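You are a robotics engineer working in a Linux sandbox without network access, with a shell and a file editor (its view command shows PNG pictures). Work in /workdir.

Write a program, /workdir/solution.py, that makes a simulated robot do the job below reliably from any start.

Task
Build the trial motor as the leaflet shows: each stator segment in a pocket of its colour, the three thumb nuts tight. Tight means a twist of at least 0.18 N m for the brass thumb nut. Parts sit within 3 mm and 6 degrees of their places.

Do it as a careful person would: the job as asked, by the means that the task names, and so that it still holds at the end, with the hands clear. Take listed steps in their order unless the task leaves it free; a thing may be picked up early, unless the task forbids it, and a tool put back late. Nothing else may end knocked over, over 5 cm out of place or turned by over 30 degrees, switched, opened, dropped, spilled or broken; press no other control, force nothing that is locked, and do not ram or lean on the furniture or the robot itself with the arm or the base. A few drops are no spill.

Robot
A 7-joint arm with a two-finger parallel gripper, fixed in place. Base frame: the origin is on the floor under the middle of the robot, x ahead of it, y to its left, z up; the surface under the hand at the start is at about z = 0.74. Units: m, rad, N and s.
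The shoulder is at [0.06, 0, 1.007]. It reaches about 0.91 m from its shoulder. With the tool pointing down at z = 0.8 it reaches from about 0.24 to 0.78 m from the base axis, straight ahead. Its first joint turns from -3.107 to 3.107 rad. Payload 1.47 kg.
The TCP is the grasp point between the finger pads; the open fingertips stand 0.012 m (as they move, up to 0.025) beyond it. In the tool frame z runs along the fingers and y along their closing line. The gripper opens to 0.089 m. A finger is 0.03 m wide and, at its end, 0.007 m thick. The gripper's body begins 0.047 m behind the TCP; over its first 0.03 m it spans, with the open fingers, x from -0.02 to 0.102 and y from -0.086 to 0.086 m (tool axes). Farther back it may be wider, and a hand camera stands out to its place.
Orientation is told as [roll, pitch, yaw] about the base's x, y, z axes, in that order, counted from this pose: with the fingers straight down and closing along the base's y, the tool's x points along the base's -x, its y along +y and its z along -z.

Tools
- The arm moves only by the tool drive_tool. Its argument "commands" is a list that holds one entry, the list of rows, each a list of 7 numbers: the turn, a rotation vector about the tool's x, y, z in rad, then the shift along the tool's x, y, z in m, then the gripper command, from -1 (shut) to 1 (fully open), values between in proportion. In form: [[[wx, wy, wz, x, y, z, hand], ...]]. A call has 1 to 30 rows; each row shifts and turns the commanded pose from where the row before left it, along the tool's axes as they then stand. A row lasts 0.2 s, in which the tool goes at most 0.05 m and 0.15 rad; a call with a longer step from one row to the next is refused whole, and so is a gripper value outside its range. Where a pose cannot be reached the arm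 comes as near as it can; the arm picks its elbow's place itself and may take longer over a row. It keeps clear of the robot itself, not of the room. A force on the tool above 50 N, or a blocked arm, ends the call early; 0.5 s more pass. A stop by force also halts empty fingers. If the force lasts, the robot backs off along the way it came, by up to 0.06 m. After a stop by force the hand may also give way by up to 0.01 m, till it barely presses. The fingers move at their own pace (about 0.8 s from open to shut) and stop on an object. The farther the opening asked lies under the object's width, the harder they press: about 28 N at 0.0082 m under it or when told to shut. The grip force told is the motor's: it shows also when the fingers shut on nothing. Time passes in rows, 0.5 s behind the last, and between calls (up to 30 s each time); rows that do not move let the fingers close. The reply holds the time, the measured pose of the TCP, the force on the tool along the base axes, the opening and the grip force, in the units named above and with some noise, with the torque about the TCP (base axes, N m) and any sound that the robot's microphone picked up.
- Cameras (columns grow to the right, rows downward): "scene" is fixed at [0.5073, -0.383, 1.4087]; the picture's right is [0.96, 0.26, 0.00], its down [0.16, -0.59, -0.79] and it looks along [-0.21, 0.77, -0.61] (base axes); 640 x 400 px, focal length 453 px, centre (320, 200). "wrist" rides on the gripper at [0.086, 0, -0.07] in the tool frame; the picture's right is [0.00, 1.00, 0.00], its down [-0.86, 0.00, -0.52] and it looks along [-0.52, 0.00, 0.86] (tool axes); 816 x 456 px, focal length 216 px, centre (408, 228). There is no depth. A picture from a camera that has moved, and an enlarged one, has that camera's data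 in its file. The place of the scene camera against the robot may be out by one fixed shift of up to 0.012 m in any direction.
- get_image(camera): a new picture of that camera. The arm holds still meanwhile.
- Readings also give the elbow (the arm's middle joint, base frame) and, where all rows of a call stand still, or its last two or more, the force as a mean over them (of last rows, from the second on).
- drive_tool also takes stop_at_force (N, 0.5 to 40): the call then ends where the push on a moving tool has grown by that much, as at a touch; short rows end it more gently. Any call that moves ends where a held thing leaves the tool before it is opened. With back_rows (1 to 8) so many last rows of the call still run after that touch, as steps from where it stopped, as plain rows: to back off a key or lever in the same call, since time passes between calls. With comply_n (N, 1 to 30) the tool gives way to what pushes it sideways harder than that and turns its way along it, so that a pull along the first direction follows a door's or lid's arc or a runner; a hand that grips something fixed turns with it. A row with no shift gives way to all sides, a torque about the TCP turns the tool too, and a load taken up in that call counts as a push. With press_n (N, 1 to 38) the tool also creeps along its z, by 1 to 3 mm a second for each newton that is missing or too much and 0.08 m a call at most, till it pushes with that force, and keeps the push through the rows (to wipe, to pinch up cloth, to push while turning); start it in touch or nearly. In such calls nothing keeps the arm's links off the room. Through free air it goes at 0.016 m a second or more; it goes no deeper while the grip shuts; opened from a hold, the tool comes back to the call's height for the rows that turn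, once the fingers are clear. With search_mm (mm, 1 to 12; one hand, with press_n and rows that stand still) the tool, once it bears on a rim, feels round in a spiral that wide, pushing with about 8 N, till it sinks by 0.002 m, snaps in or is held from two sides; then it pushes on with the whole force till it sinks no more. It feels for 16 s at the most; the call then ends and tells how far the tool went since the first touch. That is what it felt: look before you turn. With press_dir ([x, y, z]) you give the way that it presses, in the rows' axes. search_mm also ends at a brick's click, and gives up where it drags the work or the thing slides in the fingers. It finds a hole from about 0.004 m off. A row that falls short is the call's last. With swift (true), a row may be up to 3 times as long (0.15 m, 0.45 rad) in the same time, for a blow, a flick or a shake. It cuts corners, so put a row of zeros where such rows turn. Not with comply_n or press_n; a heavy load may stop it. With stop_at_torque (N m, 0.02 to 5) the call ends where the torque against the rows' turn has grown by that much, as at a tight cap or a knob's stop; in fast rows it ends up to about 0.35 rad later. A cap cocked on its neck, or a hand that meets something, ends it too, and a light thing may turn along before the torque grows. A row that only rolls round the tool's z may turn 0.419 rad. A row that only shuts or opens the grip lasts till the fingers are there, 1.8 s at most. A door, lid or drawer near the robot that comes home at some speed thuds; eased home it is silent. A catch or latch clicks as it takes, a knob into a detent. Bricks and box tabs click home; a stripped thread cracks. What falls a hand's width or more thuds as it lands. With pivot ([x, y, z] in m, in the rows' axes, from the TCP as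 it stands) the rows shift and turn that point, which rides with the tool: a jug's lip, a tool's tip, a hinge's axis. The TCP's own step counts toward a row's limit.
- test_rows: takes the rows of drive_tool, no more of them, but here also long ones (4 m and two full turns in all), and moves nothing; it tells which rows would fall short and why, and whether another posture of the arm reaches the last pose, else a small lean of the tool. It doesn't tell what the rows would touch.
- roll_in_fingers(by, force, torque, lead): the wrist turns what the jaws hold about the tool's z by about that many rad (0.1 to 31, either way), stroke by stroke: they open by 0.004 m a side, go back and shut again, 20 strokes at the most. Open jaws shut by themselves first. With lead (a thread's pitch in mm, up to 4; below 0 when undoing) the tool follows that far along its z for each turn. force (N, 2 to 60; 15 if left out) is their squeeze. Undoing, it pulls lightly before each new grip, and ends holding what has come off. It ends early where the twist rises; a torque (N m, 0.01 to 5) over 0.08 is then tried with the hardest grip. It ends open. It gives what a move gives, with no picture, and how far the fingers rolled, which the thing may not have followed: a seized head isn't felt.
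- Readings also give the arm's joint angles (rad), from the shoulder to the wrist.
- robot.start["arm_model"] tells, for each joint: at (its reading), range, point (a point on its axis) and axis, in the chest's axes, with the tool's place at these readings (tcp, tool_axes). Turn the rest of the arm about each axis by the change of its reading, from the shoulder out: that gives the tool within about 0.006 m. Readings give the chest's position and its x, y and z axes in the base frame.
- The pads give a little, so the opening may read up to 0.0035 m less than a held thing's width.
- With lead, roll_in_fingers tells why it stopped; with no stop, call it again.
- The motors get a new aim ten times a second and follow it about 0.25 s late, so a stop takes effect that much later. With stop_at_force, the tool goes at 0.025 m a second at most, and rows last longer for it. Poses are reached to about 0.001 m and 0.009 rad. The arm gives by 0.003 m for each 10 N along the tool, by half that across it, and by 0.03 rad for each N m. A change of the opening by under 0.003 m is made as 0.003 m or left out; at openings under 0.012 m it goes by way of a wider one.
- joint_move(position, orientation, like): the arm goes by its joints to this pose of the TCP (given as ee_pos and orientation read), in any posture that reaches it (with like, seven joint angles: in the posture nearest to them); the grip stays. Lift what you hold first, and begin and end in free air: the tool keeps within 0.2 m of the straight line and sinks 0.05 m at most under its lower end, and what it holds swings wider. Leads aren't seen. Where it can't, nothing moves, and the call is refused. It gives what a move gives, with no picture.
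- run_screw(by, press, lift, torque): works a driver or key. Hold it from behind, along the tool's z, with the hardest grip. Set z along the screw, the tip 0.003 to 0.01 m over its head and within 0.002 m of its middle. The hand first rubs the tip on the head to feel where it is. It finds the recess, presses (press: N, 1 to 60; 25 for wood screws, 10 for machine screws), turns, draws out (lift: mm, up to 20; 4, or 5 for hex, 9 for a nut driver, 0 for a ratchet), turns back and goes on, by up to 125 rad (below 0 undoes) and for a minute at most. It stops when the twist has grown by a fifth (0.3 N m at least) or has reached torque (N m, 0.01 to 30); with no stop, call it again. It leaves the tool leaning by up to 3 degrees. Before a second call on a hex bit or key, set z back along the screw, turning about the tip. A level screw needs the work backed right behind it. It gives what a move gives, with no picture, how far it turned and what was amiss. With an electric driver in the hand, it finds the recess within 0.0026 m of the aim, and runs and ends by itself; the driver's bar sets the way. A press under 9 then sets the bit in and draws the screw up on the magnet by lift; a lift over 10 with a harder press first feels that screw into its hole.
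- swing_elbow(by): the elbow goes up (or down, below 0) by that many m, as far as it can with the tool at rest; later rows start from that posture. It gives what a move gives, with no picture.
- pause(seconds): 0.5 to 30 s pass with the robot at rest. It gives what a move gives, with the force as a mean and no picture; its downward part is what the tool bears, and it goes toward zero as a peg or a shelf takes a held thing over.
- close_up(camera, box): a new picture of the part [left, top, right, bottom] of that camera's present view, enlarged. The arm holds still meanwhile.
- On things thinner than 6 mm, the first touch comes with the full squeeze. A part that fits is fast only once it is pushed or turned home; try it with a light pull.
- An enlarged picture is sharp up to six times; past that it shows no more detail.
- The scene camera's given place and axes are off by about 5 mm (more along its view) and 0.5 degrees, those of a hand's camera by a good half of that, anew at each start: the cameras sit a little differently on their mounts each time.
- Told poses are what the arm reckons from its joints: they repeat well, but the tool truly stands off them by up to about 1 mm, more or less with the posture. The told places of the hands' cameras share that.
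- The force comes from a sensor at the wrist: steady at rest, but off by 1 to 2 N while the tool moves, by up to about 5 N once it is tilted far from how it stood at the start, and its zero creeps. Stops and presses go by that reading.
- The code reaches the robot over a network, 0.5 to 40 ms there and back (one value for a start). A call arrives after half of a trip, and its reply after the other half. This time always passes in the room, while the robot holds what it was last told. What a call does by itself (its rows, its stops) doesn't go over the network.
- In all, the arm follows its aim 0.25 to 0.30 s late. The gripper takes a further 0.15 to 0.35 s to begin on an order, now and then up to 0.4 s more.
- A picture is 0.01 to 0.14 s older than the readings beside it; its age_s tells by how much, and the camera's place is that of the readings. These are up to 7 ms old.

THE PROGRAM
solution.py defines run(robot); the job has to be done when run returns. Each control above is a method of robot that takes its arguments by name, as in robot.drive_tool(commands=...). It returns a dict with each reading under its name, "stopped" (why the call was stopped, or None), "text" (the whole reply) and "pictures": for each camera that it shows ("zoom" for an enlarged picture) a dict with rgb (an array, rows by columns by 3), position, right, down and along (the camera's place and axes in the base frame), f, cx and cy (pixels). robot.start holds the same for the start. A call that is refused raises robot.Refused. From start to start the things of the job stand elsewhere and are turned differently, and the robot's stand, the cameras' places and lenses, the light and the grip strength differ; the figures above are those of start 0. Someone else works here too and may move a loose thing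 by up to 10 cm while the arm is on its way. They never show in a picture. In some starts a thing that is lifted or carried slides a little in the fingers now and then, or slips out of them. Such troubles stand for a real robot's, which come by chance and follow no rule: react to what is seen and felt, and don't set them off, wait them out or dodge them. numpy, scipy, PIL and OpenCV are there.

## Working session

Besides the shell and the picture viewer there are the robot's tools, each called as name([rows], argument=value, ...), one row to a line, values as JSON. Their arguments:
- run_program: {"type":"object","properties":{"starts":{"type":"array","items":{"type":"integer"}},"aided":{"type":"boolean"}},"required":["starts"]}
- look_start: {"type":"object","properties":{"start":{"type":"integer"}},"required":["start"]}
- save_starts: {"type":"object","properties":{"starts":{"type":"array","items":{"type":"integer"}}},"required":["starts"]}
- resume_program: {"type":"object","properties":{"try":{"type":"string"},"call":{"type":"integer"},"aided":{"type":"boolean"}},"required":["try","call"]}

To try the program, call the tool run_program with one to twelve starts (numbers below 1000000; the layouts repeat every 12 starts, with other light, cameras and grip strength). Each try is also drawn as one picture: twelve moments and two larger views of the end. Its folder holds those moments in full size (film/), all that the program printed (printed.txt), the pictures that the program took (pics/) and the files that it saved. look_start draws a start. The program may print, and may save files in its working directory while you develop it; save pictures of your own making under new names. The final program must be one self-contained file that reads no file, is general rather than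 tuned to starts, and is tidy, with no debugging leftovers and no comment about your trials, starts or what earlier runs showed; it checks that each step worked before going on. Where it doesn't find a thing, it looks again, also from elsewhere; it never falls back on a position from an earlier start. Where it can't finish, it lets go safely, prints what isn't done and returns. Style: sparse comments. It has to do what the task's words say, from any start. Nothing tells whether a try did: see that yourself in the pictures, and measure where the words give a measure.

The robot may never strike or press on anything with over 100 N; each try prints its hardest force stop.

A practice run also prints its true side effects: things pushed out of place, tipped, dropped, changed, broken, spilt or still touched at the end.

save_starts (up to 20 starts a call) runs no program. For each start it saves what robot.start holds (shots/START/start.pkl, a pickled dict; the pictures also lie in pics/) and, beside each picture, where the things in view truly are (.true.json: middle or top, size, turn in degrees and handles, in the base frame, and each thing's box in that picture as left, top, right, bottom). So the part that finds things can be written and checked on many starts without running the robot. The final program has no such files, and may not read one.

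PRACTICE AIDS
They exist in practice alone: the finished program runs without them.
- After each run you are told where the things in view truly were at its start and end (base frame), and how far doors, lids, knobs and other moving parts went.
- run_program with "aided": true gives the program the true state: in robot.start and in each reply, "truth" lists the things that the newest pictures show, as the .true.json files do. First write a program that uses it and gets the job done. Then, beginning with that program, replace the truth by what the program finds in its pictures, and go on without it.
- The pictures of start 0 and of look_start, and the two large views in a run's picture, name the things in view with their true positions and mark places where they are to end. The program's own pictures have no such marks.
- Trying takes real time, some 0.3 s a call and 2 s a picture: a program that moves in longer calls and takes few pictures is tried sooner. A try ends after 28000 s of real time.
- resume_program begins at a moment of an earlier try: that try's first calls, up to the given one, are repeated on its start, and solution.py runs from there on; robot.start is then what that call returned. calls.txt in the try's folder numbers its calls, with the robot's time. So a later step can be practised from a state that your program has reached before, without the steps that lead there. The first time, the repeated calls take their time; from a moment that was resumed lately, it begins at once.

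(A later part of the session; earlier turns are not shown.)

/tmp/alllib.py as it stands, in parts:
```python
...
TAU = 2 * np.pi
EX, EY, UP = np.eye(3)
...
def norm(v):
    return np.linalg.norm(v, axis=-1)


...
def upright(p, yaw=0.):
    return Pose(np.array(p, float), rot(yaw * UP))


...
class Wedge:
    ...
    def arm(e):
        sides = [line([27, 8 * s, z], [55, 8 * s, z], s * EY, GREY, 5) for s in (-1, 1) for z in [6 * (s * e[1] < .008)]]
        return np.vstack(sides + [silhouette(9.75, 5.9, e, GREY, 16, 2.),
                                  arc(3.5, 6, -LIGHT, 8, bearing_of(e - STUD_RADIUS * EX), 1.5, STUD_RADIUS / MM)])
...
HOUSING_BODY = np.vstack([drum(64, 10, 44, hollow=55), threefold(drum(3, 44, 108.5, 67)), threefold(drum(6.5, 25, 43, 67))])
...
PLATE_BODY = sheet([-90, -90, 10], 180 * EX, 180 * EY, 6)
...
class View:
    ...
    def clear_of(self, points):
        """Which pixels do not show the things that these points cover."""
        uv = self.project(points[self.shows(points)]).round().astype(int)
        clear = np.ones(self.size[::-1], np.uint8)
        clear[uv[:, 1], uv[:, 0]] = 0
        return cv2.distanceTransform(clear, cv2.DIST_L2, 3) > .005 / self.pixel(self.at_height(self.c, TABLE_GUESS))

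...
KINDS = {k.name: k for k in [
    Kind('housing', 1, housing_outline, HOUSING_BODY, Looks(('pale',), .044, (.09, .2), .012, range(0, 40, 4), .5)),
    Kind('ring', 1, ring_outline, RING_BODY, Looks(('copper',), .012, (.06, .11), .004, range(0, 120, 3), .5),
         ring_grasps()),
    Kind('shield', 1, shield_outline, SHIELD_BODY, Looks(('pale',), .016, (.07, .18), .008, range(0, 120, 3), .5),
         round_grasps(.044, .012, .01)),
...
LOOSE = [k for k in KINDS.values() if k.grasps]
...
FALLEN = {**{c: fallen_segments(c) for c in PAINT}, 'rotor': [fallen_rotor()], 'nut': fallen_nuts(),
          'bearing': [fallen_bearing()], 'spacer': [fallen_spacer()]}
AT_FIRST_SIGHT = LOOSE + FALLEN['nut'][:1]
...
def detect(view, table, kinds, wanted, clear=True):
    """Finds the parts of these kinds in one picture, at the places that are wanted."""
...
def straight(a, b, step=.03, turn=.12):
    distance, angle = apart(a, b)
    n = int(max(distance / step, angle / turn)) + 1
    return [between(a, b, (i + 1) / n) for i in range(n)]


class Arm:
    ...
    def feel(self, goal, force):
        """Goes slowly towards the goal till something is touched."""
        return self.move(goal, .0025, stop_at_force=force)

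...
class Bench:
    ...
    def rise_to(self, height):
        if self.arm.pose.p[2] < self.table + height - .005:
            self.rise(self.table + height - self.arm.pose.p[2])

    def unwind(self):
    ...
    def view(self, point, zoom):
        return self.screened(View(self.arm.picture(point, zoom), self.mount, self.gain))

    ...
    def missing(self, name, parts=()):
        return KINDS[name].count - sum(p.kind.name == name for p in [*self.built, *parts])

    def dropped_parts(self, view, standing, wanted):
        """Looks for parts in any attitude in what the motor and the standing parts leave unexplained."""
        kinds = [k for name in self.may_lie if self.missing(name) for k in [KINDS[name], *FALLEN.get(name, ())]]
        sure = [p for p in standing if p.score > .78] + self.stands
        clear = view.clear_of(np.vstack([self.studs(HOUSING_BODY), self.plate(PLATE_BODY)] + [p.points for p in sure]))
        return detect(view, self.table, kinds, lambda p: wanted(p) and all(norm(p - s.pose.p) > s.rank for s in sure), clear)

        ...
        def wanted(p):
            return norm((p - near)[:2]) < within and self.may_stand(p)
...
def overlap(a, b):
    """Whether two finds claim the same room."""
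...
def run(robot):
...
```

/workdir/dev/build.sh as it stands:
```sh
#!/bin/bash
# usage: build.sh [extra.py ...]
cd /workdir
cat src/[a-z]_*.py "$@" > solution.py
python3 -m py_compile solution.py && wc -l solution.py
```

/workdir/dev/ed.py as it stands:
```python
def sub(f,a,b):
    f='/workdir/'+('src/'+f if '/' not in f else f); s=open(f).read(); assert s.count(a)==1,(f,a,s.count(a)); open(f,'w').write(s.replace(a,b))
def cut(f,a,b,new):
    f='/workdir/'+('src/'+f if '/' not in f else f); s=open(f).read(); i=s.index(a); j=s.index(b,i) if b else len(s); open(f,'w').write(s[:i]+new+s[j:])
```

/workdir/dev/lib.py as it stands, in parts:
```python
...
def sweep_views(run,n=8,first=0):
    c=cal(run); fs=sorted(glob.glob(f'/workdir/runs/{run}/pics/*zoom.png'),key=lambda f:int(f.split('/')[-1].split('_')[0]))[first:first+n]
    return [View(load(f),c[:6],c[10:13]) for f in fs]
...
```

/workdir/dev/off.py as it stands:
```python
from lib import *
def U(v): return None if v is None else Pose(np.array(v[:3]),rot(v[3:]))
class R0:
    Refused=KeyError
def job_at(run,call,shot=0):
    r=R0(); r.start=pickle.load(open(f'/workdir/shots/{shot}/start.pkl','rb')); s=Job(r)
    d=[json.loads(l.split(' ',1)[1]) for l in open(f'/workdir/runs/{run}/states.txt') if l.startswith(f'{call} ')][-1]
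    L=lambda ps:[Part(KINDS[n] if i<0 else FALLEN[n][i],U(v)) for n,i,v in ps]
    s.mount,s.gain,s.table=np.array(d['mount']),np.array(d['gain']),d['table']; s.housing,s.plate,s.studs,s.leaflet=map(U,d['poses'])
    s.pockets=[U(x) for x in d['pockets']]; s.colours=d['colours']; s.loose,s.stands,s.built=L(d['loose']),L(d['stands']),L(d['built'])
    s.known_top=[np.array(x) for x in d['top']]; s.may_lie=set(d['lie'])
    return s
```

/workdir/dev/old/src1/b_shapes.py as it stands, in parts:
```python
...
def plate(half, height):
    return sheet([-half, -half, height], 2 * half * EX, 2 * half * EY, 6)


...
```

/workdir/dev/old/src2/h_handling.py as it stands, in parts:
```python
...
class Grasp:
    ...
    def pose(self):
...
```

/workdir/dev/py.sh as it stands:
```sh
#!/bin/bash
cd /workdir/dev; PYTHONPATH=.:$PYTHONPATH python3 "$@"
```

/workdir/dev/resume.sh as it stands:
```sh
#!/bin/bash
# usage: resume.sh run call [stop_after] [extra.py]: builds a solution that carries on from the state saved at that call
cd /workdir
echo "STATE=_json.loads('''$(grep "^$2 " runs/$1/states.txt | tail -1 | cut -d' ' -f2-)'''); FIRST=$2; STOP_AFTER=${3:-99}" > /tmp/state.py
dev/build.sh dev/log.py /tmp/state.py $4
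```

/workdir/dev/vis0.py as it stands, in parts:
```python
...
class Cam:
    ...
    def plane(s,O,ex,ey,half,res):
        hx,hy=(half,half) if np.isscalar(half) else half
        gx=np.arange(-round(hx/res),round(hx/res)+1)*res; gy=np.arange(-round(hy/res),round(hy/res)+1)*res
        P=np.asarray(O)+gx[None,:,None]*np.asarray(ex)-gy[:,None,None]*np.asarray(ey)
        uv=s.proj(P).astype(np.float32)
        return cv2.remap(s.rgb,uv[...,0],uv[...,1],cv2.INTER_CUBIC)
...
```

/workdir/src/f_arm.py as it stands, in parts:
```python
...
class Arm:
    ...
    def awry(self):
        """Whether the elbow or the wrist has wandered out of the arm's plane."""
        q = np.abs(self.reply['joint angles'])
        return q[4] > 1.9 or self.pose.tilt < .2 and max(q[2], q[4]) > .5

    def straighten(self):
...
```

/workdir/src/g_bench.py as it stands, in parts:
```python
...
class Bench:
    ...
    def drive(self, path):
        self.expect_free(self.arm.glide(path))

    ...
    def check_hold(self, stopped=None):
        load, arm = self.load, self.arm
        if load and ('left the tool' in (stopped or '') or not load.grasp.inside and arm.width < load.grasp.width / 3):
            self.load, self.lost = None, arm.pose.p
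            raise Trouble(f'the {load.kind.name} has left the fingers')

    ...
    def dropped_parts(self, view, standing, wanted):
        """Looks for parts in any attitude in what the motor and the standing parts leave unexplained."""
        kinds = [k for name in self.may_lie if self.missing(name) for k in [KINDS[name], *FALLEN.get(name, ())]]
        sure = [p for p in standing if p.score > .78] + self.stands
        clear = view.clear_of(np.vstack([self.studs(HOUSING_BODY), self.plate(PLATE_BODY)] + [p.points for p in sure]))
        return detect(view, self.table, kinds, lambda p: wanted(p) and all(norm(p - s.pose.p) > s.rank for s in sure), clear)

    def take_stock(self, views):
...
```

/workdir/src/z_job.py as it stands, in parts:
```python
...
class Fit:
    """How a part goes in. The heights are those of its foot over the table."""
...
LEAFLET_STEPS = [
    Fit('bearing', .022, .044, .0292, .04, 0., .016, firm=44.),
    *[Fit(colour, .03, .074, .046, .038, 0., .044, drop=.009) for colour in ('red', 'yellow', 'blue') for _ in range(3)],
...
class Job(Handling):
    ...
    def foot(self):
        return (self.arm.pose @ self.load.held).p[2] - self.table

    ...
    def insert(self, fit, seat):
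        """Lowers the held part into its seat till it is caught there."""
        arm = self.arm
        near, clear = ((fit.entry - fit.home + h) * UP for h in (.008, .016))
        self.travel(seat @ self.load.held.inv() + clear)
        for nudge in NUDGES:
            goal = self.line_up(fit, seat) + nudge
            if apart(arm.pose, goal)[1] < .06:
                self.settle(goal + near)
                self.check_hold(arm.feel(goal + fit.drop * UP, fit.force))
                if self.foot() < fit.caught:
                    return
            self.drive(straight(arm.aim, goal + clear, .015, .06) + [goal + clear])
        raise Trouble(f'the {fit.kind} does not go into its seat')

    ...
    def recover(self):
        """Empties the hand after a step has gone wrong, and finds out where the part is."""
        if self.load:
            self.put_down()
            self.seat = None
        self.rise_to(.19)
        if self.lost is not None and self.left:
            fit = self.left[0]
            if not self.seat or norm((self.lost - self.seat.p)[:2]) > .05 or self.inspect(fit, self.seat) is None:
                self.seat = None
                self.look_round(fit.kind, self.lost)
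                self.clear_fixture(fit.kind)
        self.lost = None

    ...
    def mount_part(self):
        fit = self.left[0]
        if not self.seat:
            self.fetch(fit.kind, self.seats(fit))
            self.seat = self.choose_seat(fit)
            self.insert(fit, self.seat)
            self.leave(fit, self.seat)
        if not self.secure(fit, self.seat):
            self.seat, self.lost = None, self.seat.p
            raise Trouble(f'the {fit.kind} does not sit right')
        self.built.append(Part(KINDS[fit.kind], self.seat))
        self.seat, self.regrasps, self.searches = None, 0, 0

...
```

View /workdir/v/a.png

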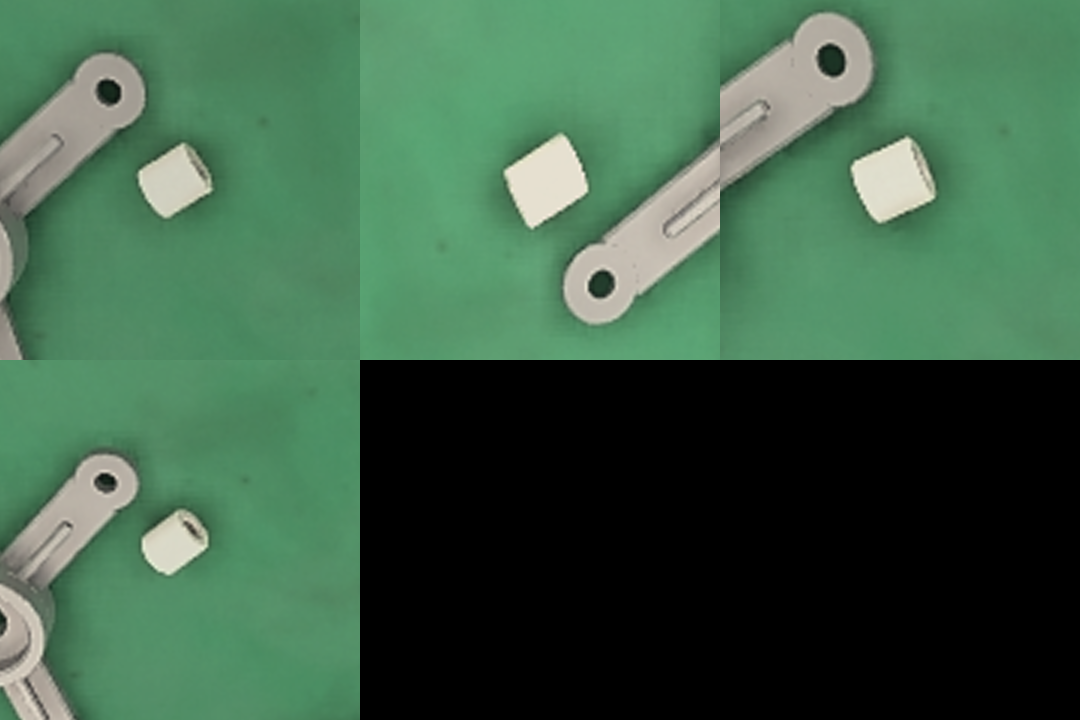

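```bash
cd /workdir; cat > dev/t1.py <<'EOF'
from off import *
import os,collections
from multiprocessing import Pool
def new(self, view, standing, wanted):
    kinds = [k for name in self.may_lie if self.missing(name) for k in [KINDS[name], *FALLEN.get(name, ())]]
    sure = [p for p in standing if p.score > .78] + self.stands
    taken = np.vstack([self.studs(HOUSING_BODY), self.plate(PLATE_BODY)] + [p.points for p in sure])
    return detect(view, self.table, kinds, lambda p: wanted(p) and norm((taken - p)[:, :2]).min() > .006, view.clear_of(taken))
def one(run):
    call=int(open(f'/workdir/runs/{run}/states.txt').readline().split()[0]); s=job_at(run,call); s.may_lie={k.name for k in LOOSE}; out=[]
    for i,v in enumerate(sweep_views(run)):
        found=detect(v,s.table,[KINDS['stand']]+AT_FIRST_SIGHT,s.may_stand)
        a=s.dropped_parts(v,found,s.may_stand); b=new(s,v,found,s.may_stand)
        for p in b:
            if not any(q.kind is p.kind and norm(q.pose.p-p.pose.p)<.003 for q in a):
                true=min(s.loose+s.stands,key=lambda q:norm((q.points-p.pose.p)[:,:2]).min())
                out.append((run[4:],i,p.kind.name,p.kind.rest is not None,round(float(p.score),2),true.kind.name,round(norm((true.pose.p-p.pose.p)[:2])*1e3),bool(overlap(p,true))))
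    return out
runs=[os.path.basename(d) for d in sorted(glob.glob('/workdir/runs/05[01]_*')+glob.glob('/workdir/runs/062_*'))]
with Pool(6) as P:
    for o in P.map(one,runs):
        for x in o: print(x)
print(len(runs))
EOF
nproc; time dev/py.sh t1.py | tail -30
```

```text
2
Still running in the background as job /tmp/bash_jobs.1000/47de3ee60a6a (pid 15165).
```

```bash
cd /workdir; cat > dev/e1.py <<'EOF'
from ed import *
f='z_job.py'
sub(f,"Fit('bearing', .022, .044, .0292, .04, 0., .016, firm=44.)","Fit('bearing', .022, .044, .0292, .04, 0., .016, drop=.002, firm=44.)")
sub(f,'''        """Lowers the held part into its seat till it is caught there."""''','''        """Lowers the held part into its seat till it is caught there, and tells whether it met resistance."""''')
sub(f,'''                self.check_hold(arm.feel(goal + fit.drop * UP, fit.force))
                if self.foot() < fit.caught:
                    return
''','''                touched = arm.feel(goal + fit.drop * UP, fit.force)
                self.check_hold(touched)
                if self.foot() < fit.caught:
                    return bool(touched)
''')
sub(f,'''            self.insert(fit, self.seat)
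''','''            if not self.insert(fit, self.seat) and fit.press_fit:
                # A bearing that goes in slack would not stay put; it sits fast once it is turned a little.
                self.drive(straight(self.arm.aim, self.arm.aim + .02 * UP, .004))
                self.seat = self.seat @ upright([0, 0, 0], TAU / 24)
                self.insert(fit, self.seat)
''')
sub('g_bench.py','''        clear = view.clear_of(np.vstack([self.studs(HOUSING_BODY), self.plate(PLATE_BODY)] + [p.points for p in sure]))
        return detect(view, self.table, kinds, lambda p: wanted(p) and all(norm(p - s.pose.p) > s.rank for s in sure), clear)
''','''        taken = np.vstack([self.studs(HOUSING_BODY), self.plate(PLATE_BODY)] + [p.points for p in sure])
        return detect(view, self.table, kinds, lambda p: wanted(p) and norm((taken - p)[:, :2]).min() > .006,
                      view.clear_of(taken))
''')
EOF
sleep 200; cat /tmp/bash_jobs.1000/47de3ee60a6a/stdout /tmp/bash_jobs.1000/47de3ee60a6a/stderr | tail -30; ps aux | grep t1.py | head -4 | cut -c1-120
```

```text
2
28

real	10m38.286s
user	20m29.552s
sys	0m0.967s
agent    15311  0.0  0.0   4320  2580 ?        S    19:31   0:00 grep t1.py
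```

```bash
cd /workdir; dev/py.sh e1.py; dev/resume.sh 062_start1056 54 1
```

```text
2107 solution.py
```

resume_program(try="062_start1056", call=54)

```text
start 1056: the program ran to its end; ended at 184 s after 50 calls; force stops 0; side effects: none; picture: runs/064_start1056/film.png
truly, at the start (base frame, m): trial motor housing middle [0.308, 0.449, 0.794], turned -45.0 degrees; red stator segment middle [0.45, 0.518, 0.762], turned -33.0 degrees; yellow stator segment middle [0.125, 0.451, 0.762], turned -56.0 degrees; blue stator segment middle [0.125, 0.668, 0.762], turned -125.0 degrees; red stator segment middle [0.214, 0.609, 0.762], turned -87.0 degrees; yellow stator segment middle [0.214, 0.704, 0.762], turned -6.0 degrees; blue stator segment middle [-0.052, 0.567, 0.762], turned -65.0 degrees; red stator segment middle [0.091, 0.533, 0.762], turned 35.0 degrees; yellow stator segment middle [0.347, 0.639, 0.762], turned -59.0 degrees; blue stator segment middle [0.052, 0.685, 0.762], turned -120.0 degrees; motor bearing middle [0.02, 0.504, 0.748], turned 162.0 degrees; motor bearing middle [0.237, 0.367, 0.748], turned 118.0 degrees; magnet rotor middle [0.629, 0.214, 0.799], turned 55.0 degrees; terminal ring middle [0.337, 0.265, 0.749], turned 153.0 degrees; three-armed end shield middle [0.506, 0.388, 0.749], turned 25.0 degrees; white spacer middle [0.463, 0.162, 0.748], turned 165.0 degrees
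truly, at the end (base frame, m): trial motor housing middle [0.308, 0.449, 0.794], turned -45.0 degrees; red stator segment middle [0.45, 0.518, 0.762], turned -33.0 degrees; yellow stator segment middle [0.125, 0.451, 0.762], turned -56.0 degrees; blue stator segment middle [0.125, 0.668, 0.762], turned -125.0 degrees; red stator segment middle [0.214, 0.609, 0.762], turned -87.0 degrees; yellow stator segment middle [0.214, 0.704, 0.762], turned -6.0 degrees; blue stator segment middle [-0.052, 0.567, 0.762], turned -65.0 degrees; red stator segment middle [0.091, 0.533, 0.762], turned 35.0 degrees; yellow stator segment middle [0.347, 0.639, 0.762], turned -59.0 degrees; blue stator segment middle [0.052, 0.685, 0.762], turned -120.0 degrees; motor bearing middle [0.015, 0.526, 0.756], turned -170.0 degrees; motor bearing middle [0.308, 0.449, 0.77], turned 87.0 degrees; magnet rotor middle [0.629, 0.214, 0.799], turned 55.0 degrees; terminal ring middle [0.337, 0.265, 0.749], turned 153.0 degrees; three-armed end shield middle [0.506, 0.388, 0.749], turned 25.0 degrees; white spacer middle [0.463, 0.162, 0.748], turned 165.0 degrees
```

```bash
cd /workdir; d=$(ls -d runs/*_start1056 | tail -1); echo $d; cut -c1-120 $d/log.txt; dev/resume.sh 062_start1056 455 15
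```

```text
runs/064_start1056
#58 ---- bearing
#60 t129 notice bea98(237,367) | 20
#60 t129 approach bea98(237,367) lean 0.00 tw 0.3 cost 0.0 open 48 suits 1 rights () 
#67 t137 take w31.3 F[ 0.1  0.1 -0.7] q[-0.4  0.1  0.2]
#69 t141 measure_load  0.95>0.95 d[-0.4 -0.7  0.1] r[-0.  0.  0.] w31.3 
#71 t145 foot 27.7 F[-2.2 -2.   5.7]
#74 t149 measure_load  0.97>0.97 d[0.3 0.1 0.1] r[-0. -0.  0.] w31.3 
#76 t153 foot 27.9 F[-0.4 -3.   5.8]
#79 t155 push left 3.0 w31.3
#94 t172 push left 5.3 w0.0
#97 t176 press proud 0.4 bearing 44N
#104 ---- red
cpu 1
2107 solution.py
```

resume_program(try="062_start1056", call=455)

```text
start 1056: the program ran to its end; ended at 820 s after 24 calls; force stops 3, the hardest at 158 N; side effects: none; picture: runs/065_start1056/film.png
truly, at the start (base frame, m): trial motor housing middle [0.308, 0.449, 0.794], turned -45.0 degrees; red stator segment middle [0.45, 0.518, 0.762], turned -33.0 degrees; yellow stator segment middle [0.125, 0.451, 0.762], turned -56.0 degrees; blue stator segment middle [0.125, 0.668, 0.762], turned -125.0 degrees; red stator segment middle [0.214, 0.609, 0.762], turned -87.0 degrees; yellow stator segment middle [0.214, 0.704, 0.762], turned -6.0 degrees; blue stator segment middle [-0.052, 0.567, 0.762], turned -65.0 degrees; red stator segment middle [0.091, 0.533, 0.762], turned 35.0 degrees; yellow stator segment middle [0.347, 0.639, 0.762], turned -59.0 degrees; blue stator segment middle [0.052, 0.685, 0.762], turned -120.0 degrees; motor bearing middle [0.02, 0.504, 0.748], turned 162.0 degrees; motor bearing middle [0.237, 0.367, 0.748], turned 118.0 degrees; magnet rotor middle [0.629, 0.214, 0.799], turned 55.0 degrees; terminal ring middle [0.337, 0.265, 0.749], turned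 153.0 degrees; three-armed end shield middle [0.506, 0.388, 0.749], turned 25.0 degrees; white spacer middle [0.463, 0.162, 0.748], turned 165.0 degrees
truly, at the end (base frame, m): trial motor housing middle [0.308, 0.449, 0.794], turned -45.0 degrees; red stator segment middle [0.336, 0.478, 0.792], turned -45.0 degrees; yellow stator segment middle [0.311, 0.49, 0.792], turned -5.0 degrees; blue stator segment middle [0.125, 0.668, 0.762], turned -125.0 degrees; red stator segment middle [0.193, 0.616, 0.762], turned -62.0 degrees; yellow stator segment middle [0.276, 0.424, 0.796], turned 103.0 degrees; blue stator segment middle [-0.052, 0.567, 0.762], turned -65.0 degrees; red stator segment middle [0.268, 0.46, 0.792], turned 76.0 degrees; yellow stator segment middle [0.341, 0.426, 0.792], turned -125.0 degrees; blue stator segment middle [0.285, 0.482, 0.792], turned 35.0 degrees; motor bearing middle [0.015, 0.526, 0.756], turned -170.0 degrees; magnet rotor middle [0.308, 0.449, 0.819], turned 96.0 degrees; terminal ring middle [0.299, 0.441, 0.829], turned -165.0 degrees; three-armed end shield middle [0.506, 0.388, 0.749], turned 25.0 degrees; white spacer middle [0.463, 0.162, 0.748], turned 165.0 degrees; white spacer middle [0.422, 0.098, 0.748], turned -112.0 degrees
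Trying again, as the arm was stopped: something is in the way.
Trying again, as the arm was stopped: the arm fell short.
Trying again, as the arm was stopped: the arm fell short.
Trying again, as the arm was stopped: the arm fell short.
Trying again, as the arm was stopped: the arm fell short.
Trying again, as the arm was stopped: the arm fell short.
Trying again, as the arm was stopped: the arm fell short.
Trying again, as the arm was stopped: the arm fell short.
Trying again, as the arm was stopped: the arm fell short.
Trying again, as the arm was stopped: the arm fell short.
Trying again, as the arm was stopped: the arm fell short.
Trying again, as the arm was stopped: the arm fell short.
Trying again, as the arm was stopped: the arm fell short.
Trying again, as the arm was stopped: the arm fell short.
Trying again, as the arm was stopped: the arm fell short.
Trying again, as the arm was stopped: the arm fell short.
Stopped, as a step keeps failing. Not done: spacer, shield, bearing, nut, nut, nut, tightening the nuts and checking the shaft.
The hand is not clear yet, as the arm was stopped: the arm fell short.
The hand is not clear yet, as the arm was stopped: the arm fell short.
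The hand is not clear yet, as the arm was stopped: the arm fell short.
The hand is not clear yet, as the arm was stopped: the arm fell short.
```

```bash
cd /workdir; d=$(ls -d runs/*_start1056 | tail -1); echo $d; cut -c1-140 $d/log.txt
```

```text
runs/065_start1056
   ~~ #456 out of reach, approached as far as the arm can: row 2 (row 2: joint 7 at its end (1 is at the shoulder); short by 0.015 m and 0.0
   ~~ #457 out of reach, approached as far as the arm can: row 1 (row 1: joint 7 at its end (1 is at the shoulder); short by 0.016 m and 0.0
   ~~ #458 out of reach, approached as far as the arm can: row 1 (row 1: joint 7 at its end (1 is at the shoulder); short by 0.016 m and 0.0
   ~~ #459 out of reach, approached as far as the arm can: row 1 (row 1: joint 7 at its end (1 is at the shoulder); short by 0.008 m and 0.0
   ~~ #460 out of reach, approached as far as the arm can: row 1 (row 1: joint 7 at its end (1 is at the shoulder); short by 0.011 m and 0.0
   ~~ #461 out of reach, approached as far as the arm can: row 1 (row 1: joint 7 at its end (1 is at the shoulder); short by 0.011 m and 0.0
   ~~ #462 out of reach, approached as far as the arm can: row 1 (row 1: joint 7 at its end (1 is at the shoulder); short by 0.016 m and 0.0
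   ~~ #463 out of reach, approached as far as the arm can: row 1 (row 1: joint 7 at its end (1 is at the shoulder); short by 0.008 m and 0.0
   ~~ #464 out of reach, approached as far as the arm can: row 1 (row 1: joint 7 at its end (1 is at the shoulder); short by 0.007 m and 0.0
   ~~ #465 out of reach, approached as far as the arm can: row 1 (row 1: joint 7 at its end (1 is at the shoulder); short by 0.007 m and 0.0
   ~~ #466 out of reach, approached as far as the arm can: row 1 (row 1: joint 7 at its end (1 is at the shoulder); short by 0.009 m and 0.0
   ~~ #467 out of reach, approached as far as the arm can: row 4 (row 4: joint 7 at its end (1 is at the shoulder); short by 0.001 m and 0.1
   ~~ #468 out of reach, approached as far as the arm can: row 1 (row 1: joint 7 at its end (1 is at the shoulder); short by 0.007 m and 0.0
   ~~ #469 out of reach, approached as far as the arm can: row 4 (row 4: joint 7 at its end (1 is at the shoulder); short by 0.002 m and 0.0
   ~~ #470 out of reach, approached as far as the arm can: row 1 (row 1: joint 7 at its end (1 is at the shoulder); short by 0.004 m and 0.0
   ~~ #471 out of reach, approached as far as the arm can: row 4 (row 4: joint 7 at its end (1 is at the shoulder); short by 0.001 m and 0.1
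   ~~ #472 out of reach, approached as far as the arm can: row 4 (row 4: joint 7 at its end (1 is at the shoulder); short by 0.003 m and 0.0
   ~~ #473 out of reach, approached as far as the arm can: row 4 (row 4: joint 7 at its end (1 is at the shoulder); short by 0.003 m and 0.0
   ~~ #474 out of reach, approached as far as the arm can: row 4 (row 4: joint 7 at its end (1 is at the shoulder); short by 0.009 m and 0.0
   ~~ #475 out of reach, approached as far as the arm can: row 4 (row 4: joint 7 at its end (1 is at the shoulder); short by 0.011 m and 0.0
   ~~ #476 out of reach, approached as far as the arm can: row 1 (row 1: joint 7 at its end (1 is at the shoulder); short by 0.01 m and 0.0 
   ~~ #477 out of reach, approached as far as the arm can: row 1 (row 1: joint 7 at its end (1 is at the shoulder); short by 0.008 m and 0.0
   ~~ #478 out of reach, approached as far as the arm can: row 2 (row 2: joint 7 at its end (1 is at the shoulder); short by 0.016 m and 0.0
   ~~ #479 out of reach, approached as far as the arm can: row 2 (row 2: joint 7 at its end (1 is at the shoulder); short by 0.016 m and 0.0
cpu 0
```

```bash
cd /workdir; head -14 runs/065_start1056/trace.txt | sed -E 's/ +/ /g; s/ T \[[^]]*\]//' | cut -c1-190; sed -n 2p runs/065_start1056/log.txt; grep -E "^#45[0-4] " runs/062_start1056/trace.txt | sed -E 's/ +/ /g; s/ T \[[^]]*\]//' | cut -c1-150
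```

```text
#456 798.2 drive 17 [380.6 397.3 858.7] [ 32. -13. -61.7] F [ -9. -4.6 -20.9] w89.1 g1 q 0.32 0.89 1.20 1.96 1.55 -1.28 -3.04 
#457 799.0 drive 5 [383.1 395.1 865.3] [ 32.3 -13.3 -62. ] F [ -4. -10.2 -11.8] w88.7 g0 q 0.32 0.86 1.19 1.96 1.57 -1.27 -3.05 
#458 800.0 drive 16 [384.7 400.1 876.5] [ 32.5 -12.4 -62.5] F [-0.8 0.8 0. ] w88.7 g0 q 0.32 0.84 1.19 1.93 1.60 -1.26 -3.07 
#459 800.7 drive 4 [385.5 398.1 886.3] [ 33.1 -11.7 -63.2] F [-1.1 0.7 -0.1] w88.7 g0 q 0.31 0.80 1.19 1.94 1.63 -1.24 -3.06 
#460 801.5 drive 4 [384.5 398.2 889.7] [ 33.1 -11.6 -63.2] F [-1.1 0.7 0. ] w88.7 g0 q 0.27 0.88 1.28 1.94 1.57 -1.32 -3.07 
#461 802.2 drive 4 [384.5 397.9 892.1] [ 33.1 -11.6 -63.7] F [-1.1 0.8 0. ] w88.7 g0 q 0.26 0.90 1.30 1.93 1.56 -1.35 -3.06 
#462 802.9 drive 3 [385.3 397.4 894.8] [ 33.4 -11.2 -63.8] F [-1.1 0.7 0.1] w88.7 g0 q 0.25 0.91 1.33 1.94 1.54 -1.36 -3.06 
#463 803.7 drive 3 [385.3 396.3 905.9] [ 34.1 -10.5 -64.5] F [-0.9 0.9 -0.1] w88.7 g0 q 0.21 0.99 1.42 1.94 1.49 -1.46 -3.06 
#464 804.4 drive 3 [384.2 396.2 909.4] [ 34.1 -10.6 -64.4] F [-1. 0.8 -0.1] w88.7 g0 q 0.22 0.90 1.36 1.94 1.55 -1.38 -3.06 
#465 805.2 drive 3 [385.7 395.6 913.7] [ 34.2 -10.4 -64.9] F [-1.1 0.9 0.1] w88.7 g0 q 0.22 0.92 1.39 1.93 1.54 -1.41 -3.07 
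#466 805.9 drive 2 [384.3 394.8 920.5] [ 34.9 -10.4 -65. ] F [-1.2 0.7 0.1] w88.7 g0 q 0.21 0.88 1.38 1.94 1.56 -1.39 -3.06 
#467 807.3 drive 16 [383.1 393.4 920.6] [ 33.6 -7. -64.3] F [-1.2 0.8 0. ] w88.7 g0 q 0.15 0.86 1.42 1.97 1.60 -1.33 -3.06 
#468 808.0 drive 2 [384.1 393.3 922.3] [ 33.9 -6.6 -64.9] F [-1.1 1. -0.1] w88.7 g0 q 0.15 0.85 1.42 1.97 1.60 -1.32 -3.05 
#469 809.4 drive 16 [383.1 393. 922.4] [ 32.7 -2.8 -64.2] F [-1.1 0.8 -0.1] w88.7 g0 q 0.08 0.96 1.53 1.99 1.54 -1.37 -3.06 
   ~~ #457 out of reach, approached as far as the arm can: row 1 (row 1: joint 7 at its end (1 is at the shoulder); short by 0.016 m and 0.0 rad)
#450 796.3 drive 1 [471.9 234.5 939.6] [ 0.1 0.2 -54.4] F [-0.3 0. -0.2] w88.7 g0 q 0.21 0.04 0.31 2.07 -0.01 1.02 -1.67 
#452 799.5 drive 12 [307.5 357.3 954. ] [ 0.1 11.6 -50.2] F [-0.2 -0.4 -0.2] w88.7 g0 q 0.39 -0.14 0.46 2.24 0.31 1.02 -1.57 
#454 802.1 drive 10 [398.9 433.6 953.8] [ 0. 11.7 -50.2] F [-0.3 -0.6 -0.2] w88.7 g0 q 0.37 0.29 0.52 1.78 0.07 1.07 -1.43 
```

```bash
cd /workdir; grep -l "out of reach" runs/04[3-9]*/log.txt runs/05[01]*/log.txt runs/062*/log.txt | while read f; do echo "$f $(grep -c 'out of reach' $f) $(grep -m1 -o 'row [0-9]*: [^(;]*' $f | head -1)"; done; cat > dev/e1.py <<'EOF'
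from ed import *
f='z_job.py'
sub(f,".016, drop=.002, firm=44.)",".016, firm=44.)")
sub(f,'''till it is caught there, and tells whether it met resistance."""''','''till it is caught there."""''')
sub(f,'''                touched = arm.feel(goal + fit.drop * UP, fit.force)
                self.check_hold(touched)
                if self.foot() < fit.caught:
                    return bool(touched)
''','''                self.check_hold(arm.feel(goal + fit.drop * UP, fit.force))
                if self.foot() < fit.caught:
                    return
''')
sub(f,'''            if not self.insert(fit, self.seat) and fit.press_fit:
''','''            self.insert(fit, self.seat)
            if fit.press_fit and self.foot() < fit.home + .0025:
''')
sub(f,'''            self.seat = None
        self.rise_to(.19)
''','''            self.seat = None
        self.unwind()
        self.rise_to(.19)
''')
sub('f_arm.py','''        """Whether the elbow or the wrist has wandered out of the arm's plane."""
        q = np.abs(self.reply['joint angles'])
        return q[4] > 1.9 or self.pose.tilt < .2 and max(q[2], q[4]) > .5
''','''        """Whether the elbow or the wrist has wandered out of the arm's plane, or the wrist is at its end."""
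        q = np.abs(self.reply['joint angles'])
        return q[4] > 1.9 or q[6] > 3. or self.pose.tilt < .2 and max(q[2], q[4]) > .5
''')
EOF
dev/py.sh e1.py; dev/resume.sh 062_start1056 455 15
```

```text
runs/043_start1004/log.txt 2 row 9: the held thing left the tool
2108 solution.py
```

resume_program(try="062_start1056", call=455, aided=true)

```text
start 1056: the program ran to its end; ended at 885 s after 62 calls; force stops 0; side effects: none; picture: runs/066_start1056/film.png
truly, at the start (base frame, m): trial motor housing middle [0.308, 0.449, 0.794], turned -45.0 degrees; red stator segment middle [0.45, 0.518, 0.762], turned -33.0 degrees; yellow stator segment middle [0.125, 0.451, 0.762], turned -56.0 degrees; blue stator segment middle [0.125, 0.668, 0.762], turned -125.0 degrees; red stator segment middle [0.214, 0.609, 0.762], turned -87.0 degrees; yellow stator segment middle [0.214, 0.704, 0.762], turned -6.0 degrees; blue stator segment middle [-0.052, 0.567, 0.762], turned -65.0 degrees; red stator segment middle [0.091, 0.533, 0.762], turned 35.0 degrees; yellow stator segment middle [0.347, 0.639, 0.762], turned -59.0 degrees; blue stator segment middle [0.052, 0.685, 0.762], turned -120.0 degrees; motor bearing middle [0.02, 0.504, 0.748], turned 162.0 degrees; motor bearing middle [0.237, 0.367, 0.748], turned 118.0 degrees; magnet rotor middle [0.629, 0.214, 0.799], turned 55.0 degrees; terminal ring middle [0.337, 0.265, 0.749], turned 153.0 degrees; three-armed end shield middle [0.506, 0.388, 0.749], turned 25.0 degrees; white spacer middle [0.463, 0.162, 0.748], turned 165.0 degrees
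truly, at the end (base frame, m): trial motor housing middle [0.308, 0.449, 0.794], turned -45.0 degrees; red stator segment middle [0.336, 0.478, 0.792], turned -45.0 degrees; yellow stator segment middle [0.311, 0.49, 0.792], turned -5.0 degrees; blue stator segment middle [0.125, 0.668, 0.762], turned -125.0 degrees; red stator segment middle [0.193, 0.616, 0.762], turned -62.0 degrees; yellow stator segment middle [0.276, 0.424, 0.796], turned 103.0 degrees; blue stator segment middle [-0.052, 0.567, 0.762], turned -65.0 degrees; red stator segment middle [0.268, 0.46, 0.792], turned 76.0 degrees; yellow stator segment middle [0.341, 0.426, 0.792], turned -125.0 degrees; blue stator segment middle [0.285, 0.482, 0.792], turned 35.0 degrees; motor bearing middle [0.015, 0.526, 0.756], turned -170.0 degrees; magnet rotor middle [0.308, 0.449, 0.819], turned 96.0 degrees; terminal ring middle [0.299, 0.441, 0.829], turned -165.0 degrees; three-armed end shield middle [0.506, 0.388, 0.749], turned 25.0 degrees; white spacer middle [0.336, 0.51, 0.826], turned -163.0 degrees; white spacer middle [0.422, 0.098, 0.748], turned -112.0 degrees
Trying again, as the arm was stopped: the arm fell short.
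Trying again, as the arm was stopped: the arm fell short.
Trying again, as the arm was stopped: the arm fell short.
Trying again, as the arm was stopped: the arm fell short.
Trying again, as the arm was stopped: the arm fell short.
Trying again, as the arm was stopped: the arm fell short.
Trying again, as the arm was stopped: the arm fell short.
Trying again, as the arm was stopped: the arm fell short.
Trying again, as the arm was stopped: the arm fell short.
Trying again, as the arm was stopped: the arm fell short.
Trying again, as the arm was stopped: the arm fell short.
Trying again, as the arm was stopped: the arm fell short.
Trying again, as the arm was stopped: the arm fell short.
Trying again, as the arm was stopped: the arm fell short.
```

```bash
cd /workdir; d=$(ls -d runs/*_start1056 | tail -1); echo $d; cut -c1-140 $d/log.txt | head -30
```

```text
runs/066_start1056
   ~~ #456 out of reach, approached as far as the arm can: row 2 (row 2: joint 7 at its end (1 is at the shoulder); short by 0.008 m and 0.0
   ~~ #457 out of reach, approached as far as the arm can: row 1 (row 1: joint 7 at its end (1 is at the shoulder); short by 0.017 m and 0.0
   ~~ #458 out of reach, approached as far as the arm can: row 1 (row 1: joint 7 at its end (1 is at the shoulder); short by 0.016 m and 0.0
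   ~~ #459 out of reach, approached as far as the arm can: row 1 (row 1: joint 7 at its end (1 is at the shoulder); short by 0.016 m and 0.0
   ~~ #460 out of reach, approached as far as the arm can: row 1 (row 1: joint 7 at its end (1 is at the shoulder); short by 0.016 m and 0.0
   ~~ #461 out of reach, approached as far as the arm can: row 1 (row 1: joint 7 at its end (1 is at the shoulder); short by 0.008 m and 0.0
   ~~ #462 out of reach, approached as far as the arm can: row 1 (row 1: joint 7 at its end (1 is at the shoulder); short by 0.01 m and 0.0 
   ~~ #463 out of reach, approached as far as the arm can: row 1 (row 1: joint 7 at its end (1 is at the shoulder); short by 0.016 m and 0.0
   ~~ #464 out of reach, approached as far as the arm can: row 1 (row 1: joint 7 at its end (1 is at the shoulder); short by 0.009 m and 0.0
   ~~ #465 out of reach, approached as far as the arm can: row 1 (row 1: joint 7 at its end (1 is at the shoulder); short by 0.017 m and 0.0
   ~~ #466 out of reach, approached as far as the arm can: row 1 (row 1: joint 7 at its end (1 is at the shoulder); short by 0.017 m and 0.0
   ~~ #467 out of reach, approached as far as the arm can: row 1 (row 1: joint 7 at its end (1 is at the shoulder); short by 0.01 m and 0.01
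   ~~ #468 out of reach, approached as far as the arm can: row 1 (row 1: joint 7 at its end (1 is at the shoulder); short by 0.015 m and 0.0
   ~~ #469 out of reach, approached as far as the arm can: row 1 (row 1: joint 7 at its end (1 is at the shoulder); short by 0.014 m and 0.0
   ~~ #470 out of reach, approached as far as the arm can: row 1 (row 1: joint 7 at its end (1 is at the shoulder); short by 0.01 m and 0.01
   joint_move #471 [ 0.8  0.2  0.1  1.9 -0.   1.1 -1.2]
#476 ---- spacer
#492 t842 take_stock 6 shi82(499,378) bea/0/87(15,527) nut100(515,151) nut87(566,-30) nut81(585,150) spa100(463,162) sta94(608,262) leaflet 
   joint_move #494 [-0.5 -0.1  0.   2.   0.   1.3  1.6]
#496 t854 notice nut80(516,151) nut75(585,150) spa100(463,162) spa100(422,98) | 7
#496 t854 approach spa100(463,162) lean 0.00 tw 1.7 cost 0.0 open 31 suits 1 rights () true-est [-0.5 -0.2  0. ] yaw 165.0 tilt 0
#501 t861 take w15.0 F[-0.3 -0.2 -0.3] q[ 0.4 -0.2  1.8]
#503 t865 measure_load  0.98>1.00 d[ 0.7 -0.3  0.1] r[ 0. -0.  0.] w14.3 true-est [-1.1  0.  -0.4] yaw -151.0 tilt 0
#505 t870 foot 78.1 F[-0.3 -0.5  0.3]
#508 t873 inspect spacer 0.53 high -0.0 true-est [-0.5 -0.4  0. ] yaw -163.0 tilt 5
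   joint_move #510 [ 1.1  0.1 -0.   1.7  0.   1.3  1.9]
#517 ---- shield
cpu 7
```

```bash
cd /workdir && ls && ls src dev/old && wc -l src/*.py && cat dev/build.sh && cat dev/sum.sh && ls runs | tail -30
```

```text
__pycache__
dev
pics
runs
shots
solution.py
src
start0
v
dev/old:
src1
src10
src11
src12
src13
src14
src2
src3
src4
src5
src6
src7
src8
src9

src:
a_head.py
b_shapes.py
c_view.py
d_kinds.py
e_calib.py
f_arm.py
g_bench.py
h_handling.py
z_job.py
   91 src/a_head.py
  302 src/b_shapes.py
  215 src/c_view.py
  276 src/d_kinds.py
   53 src/e_calib.py
  190 src/f_arm.py
  319 src/g_bench.py
  254 src/h_handling.py
  304 src/z_job.py
 2004 total
#!/bin/bash
# usage: build.sh [extra.py ...]
cd /workdir
cat src/[a-z]_*.py "$@" > solution.py
python3 -m py_compile solution.py && wc -l solution.py
#!/bin/bash
# usage: sum.sh NNN : notable lines of each log of a run
for d in /workdir/runs/$1_*; do echo "== $(basename $d) $(grep -o 'H \[[^]]*\]' $d/log.txt) $(tail -1 $d/log.txt)"; grep -E "RAISES|!!|~~|UNSEEN|find_stray|press proud|high None" $d/log.txt | grep -v "twist at the wrist rose\|held thing left\|find_stray none\|has left the fingers\|proud -\?0\.[0-9]\|~~.*click" | cut -c1-${2:-140} | head -${3:-8}; done
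051_start1040
051_start1044
051_start1045
051_start1046
051_start1047
051_start1048
051_start1049
051_start1050
052_start1050
053_start1050
054_start1050
055_start1050
056_start1050
057_start1050
058_start1050
059_start1050
060_start1050
061_start1050
062_start1044
062_start1049
062_start1051
062_start1052
062_start1053
062_start1054
062_start1055
062_start1056
063_start1056
064_start1056
065_start1056
066_start1056
```

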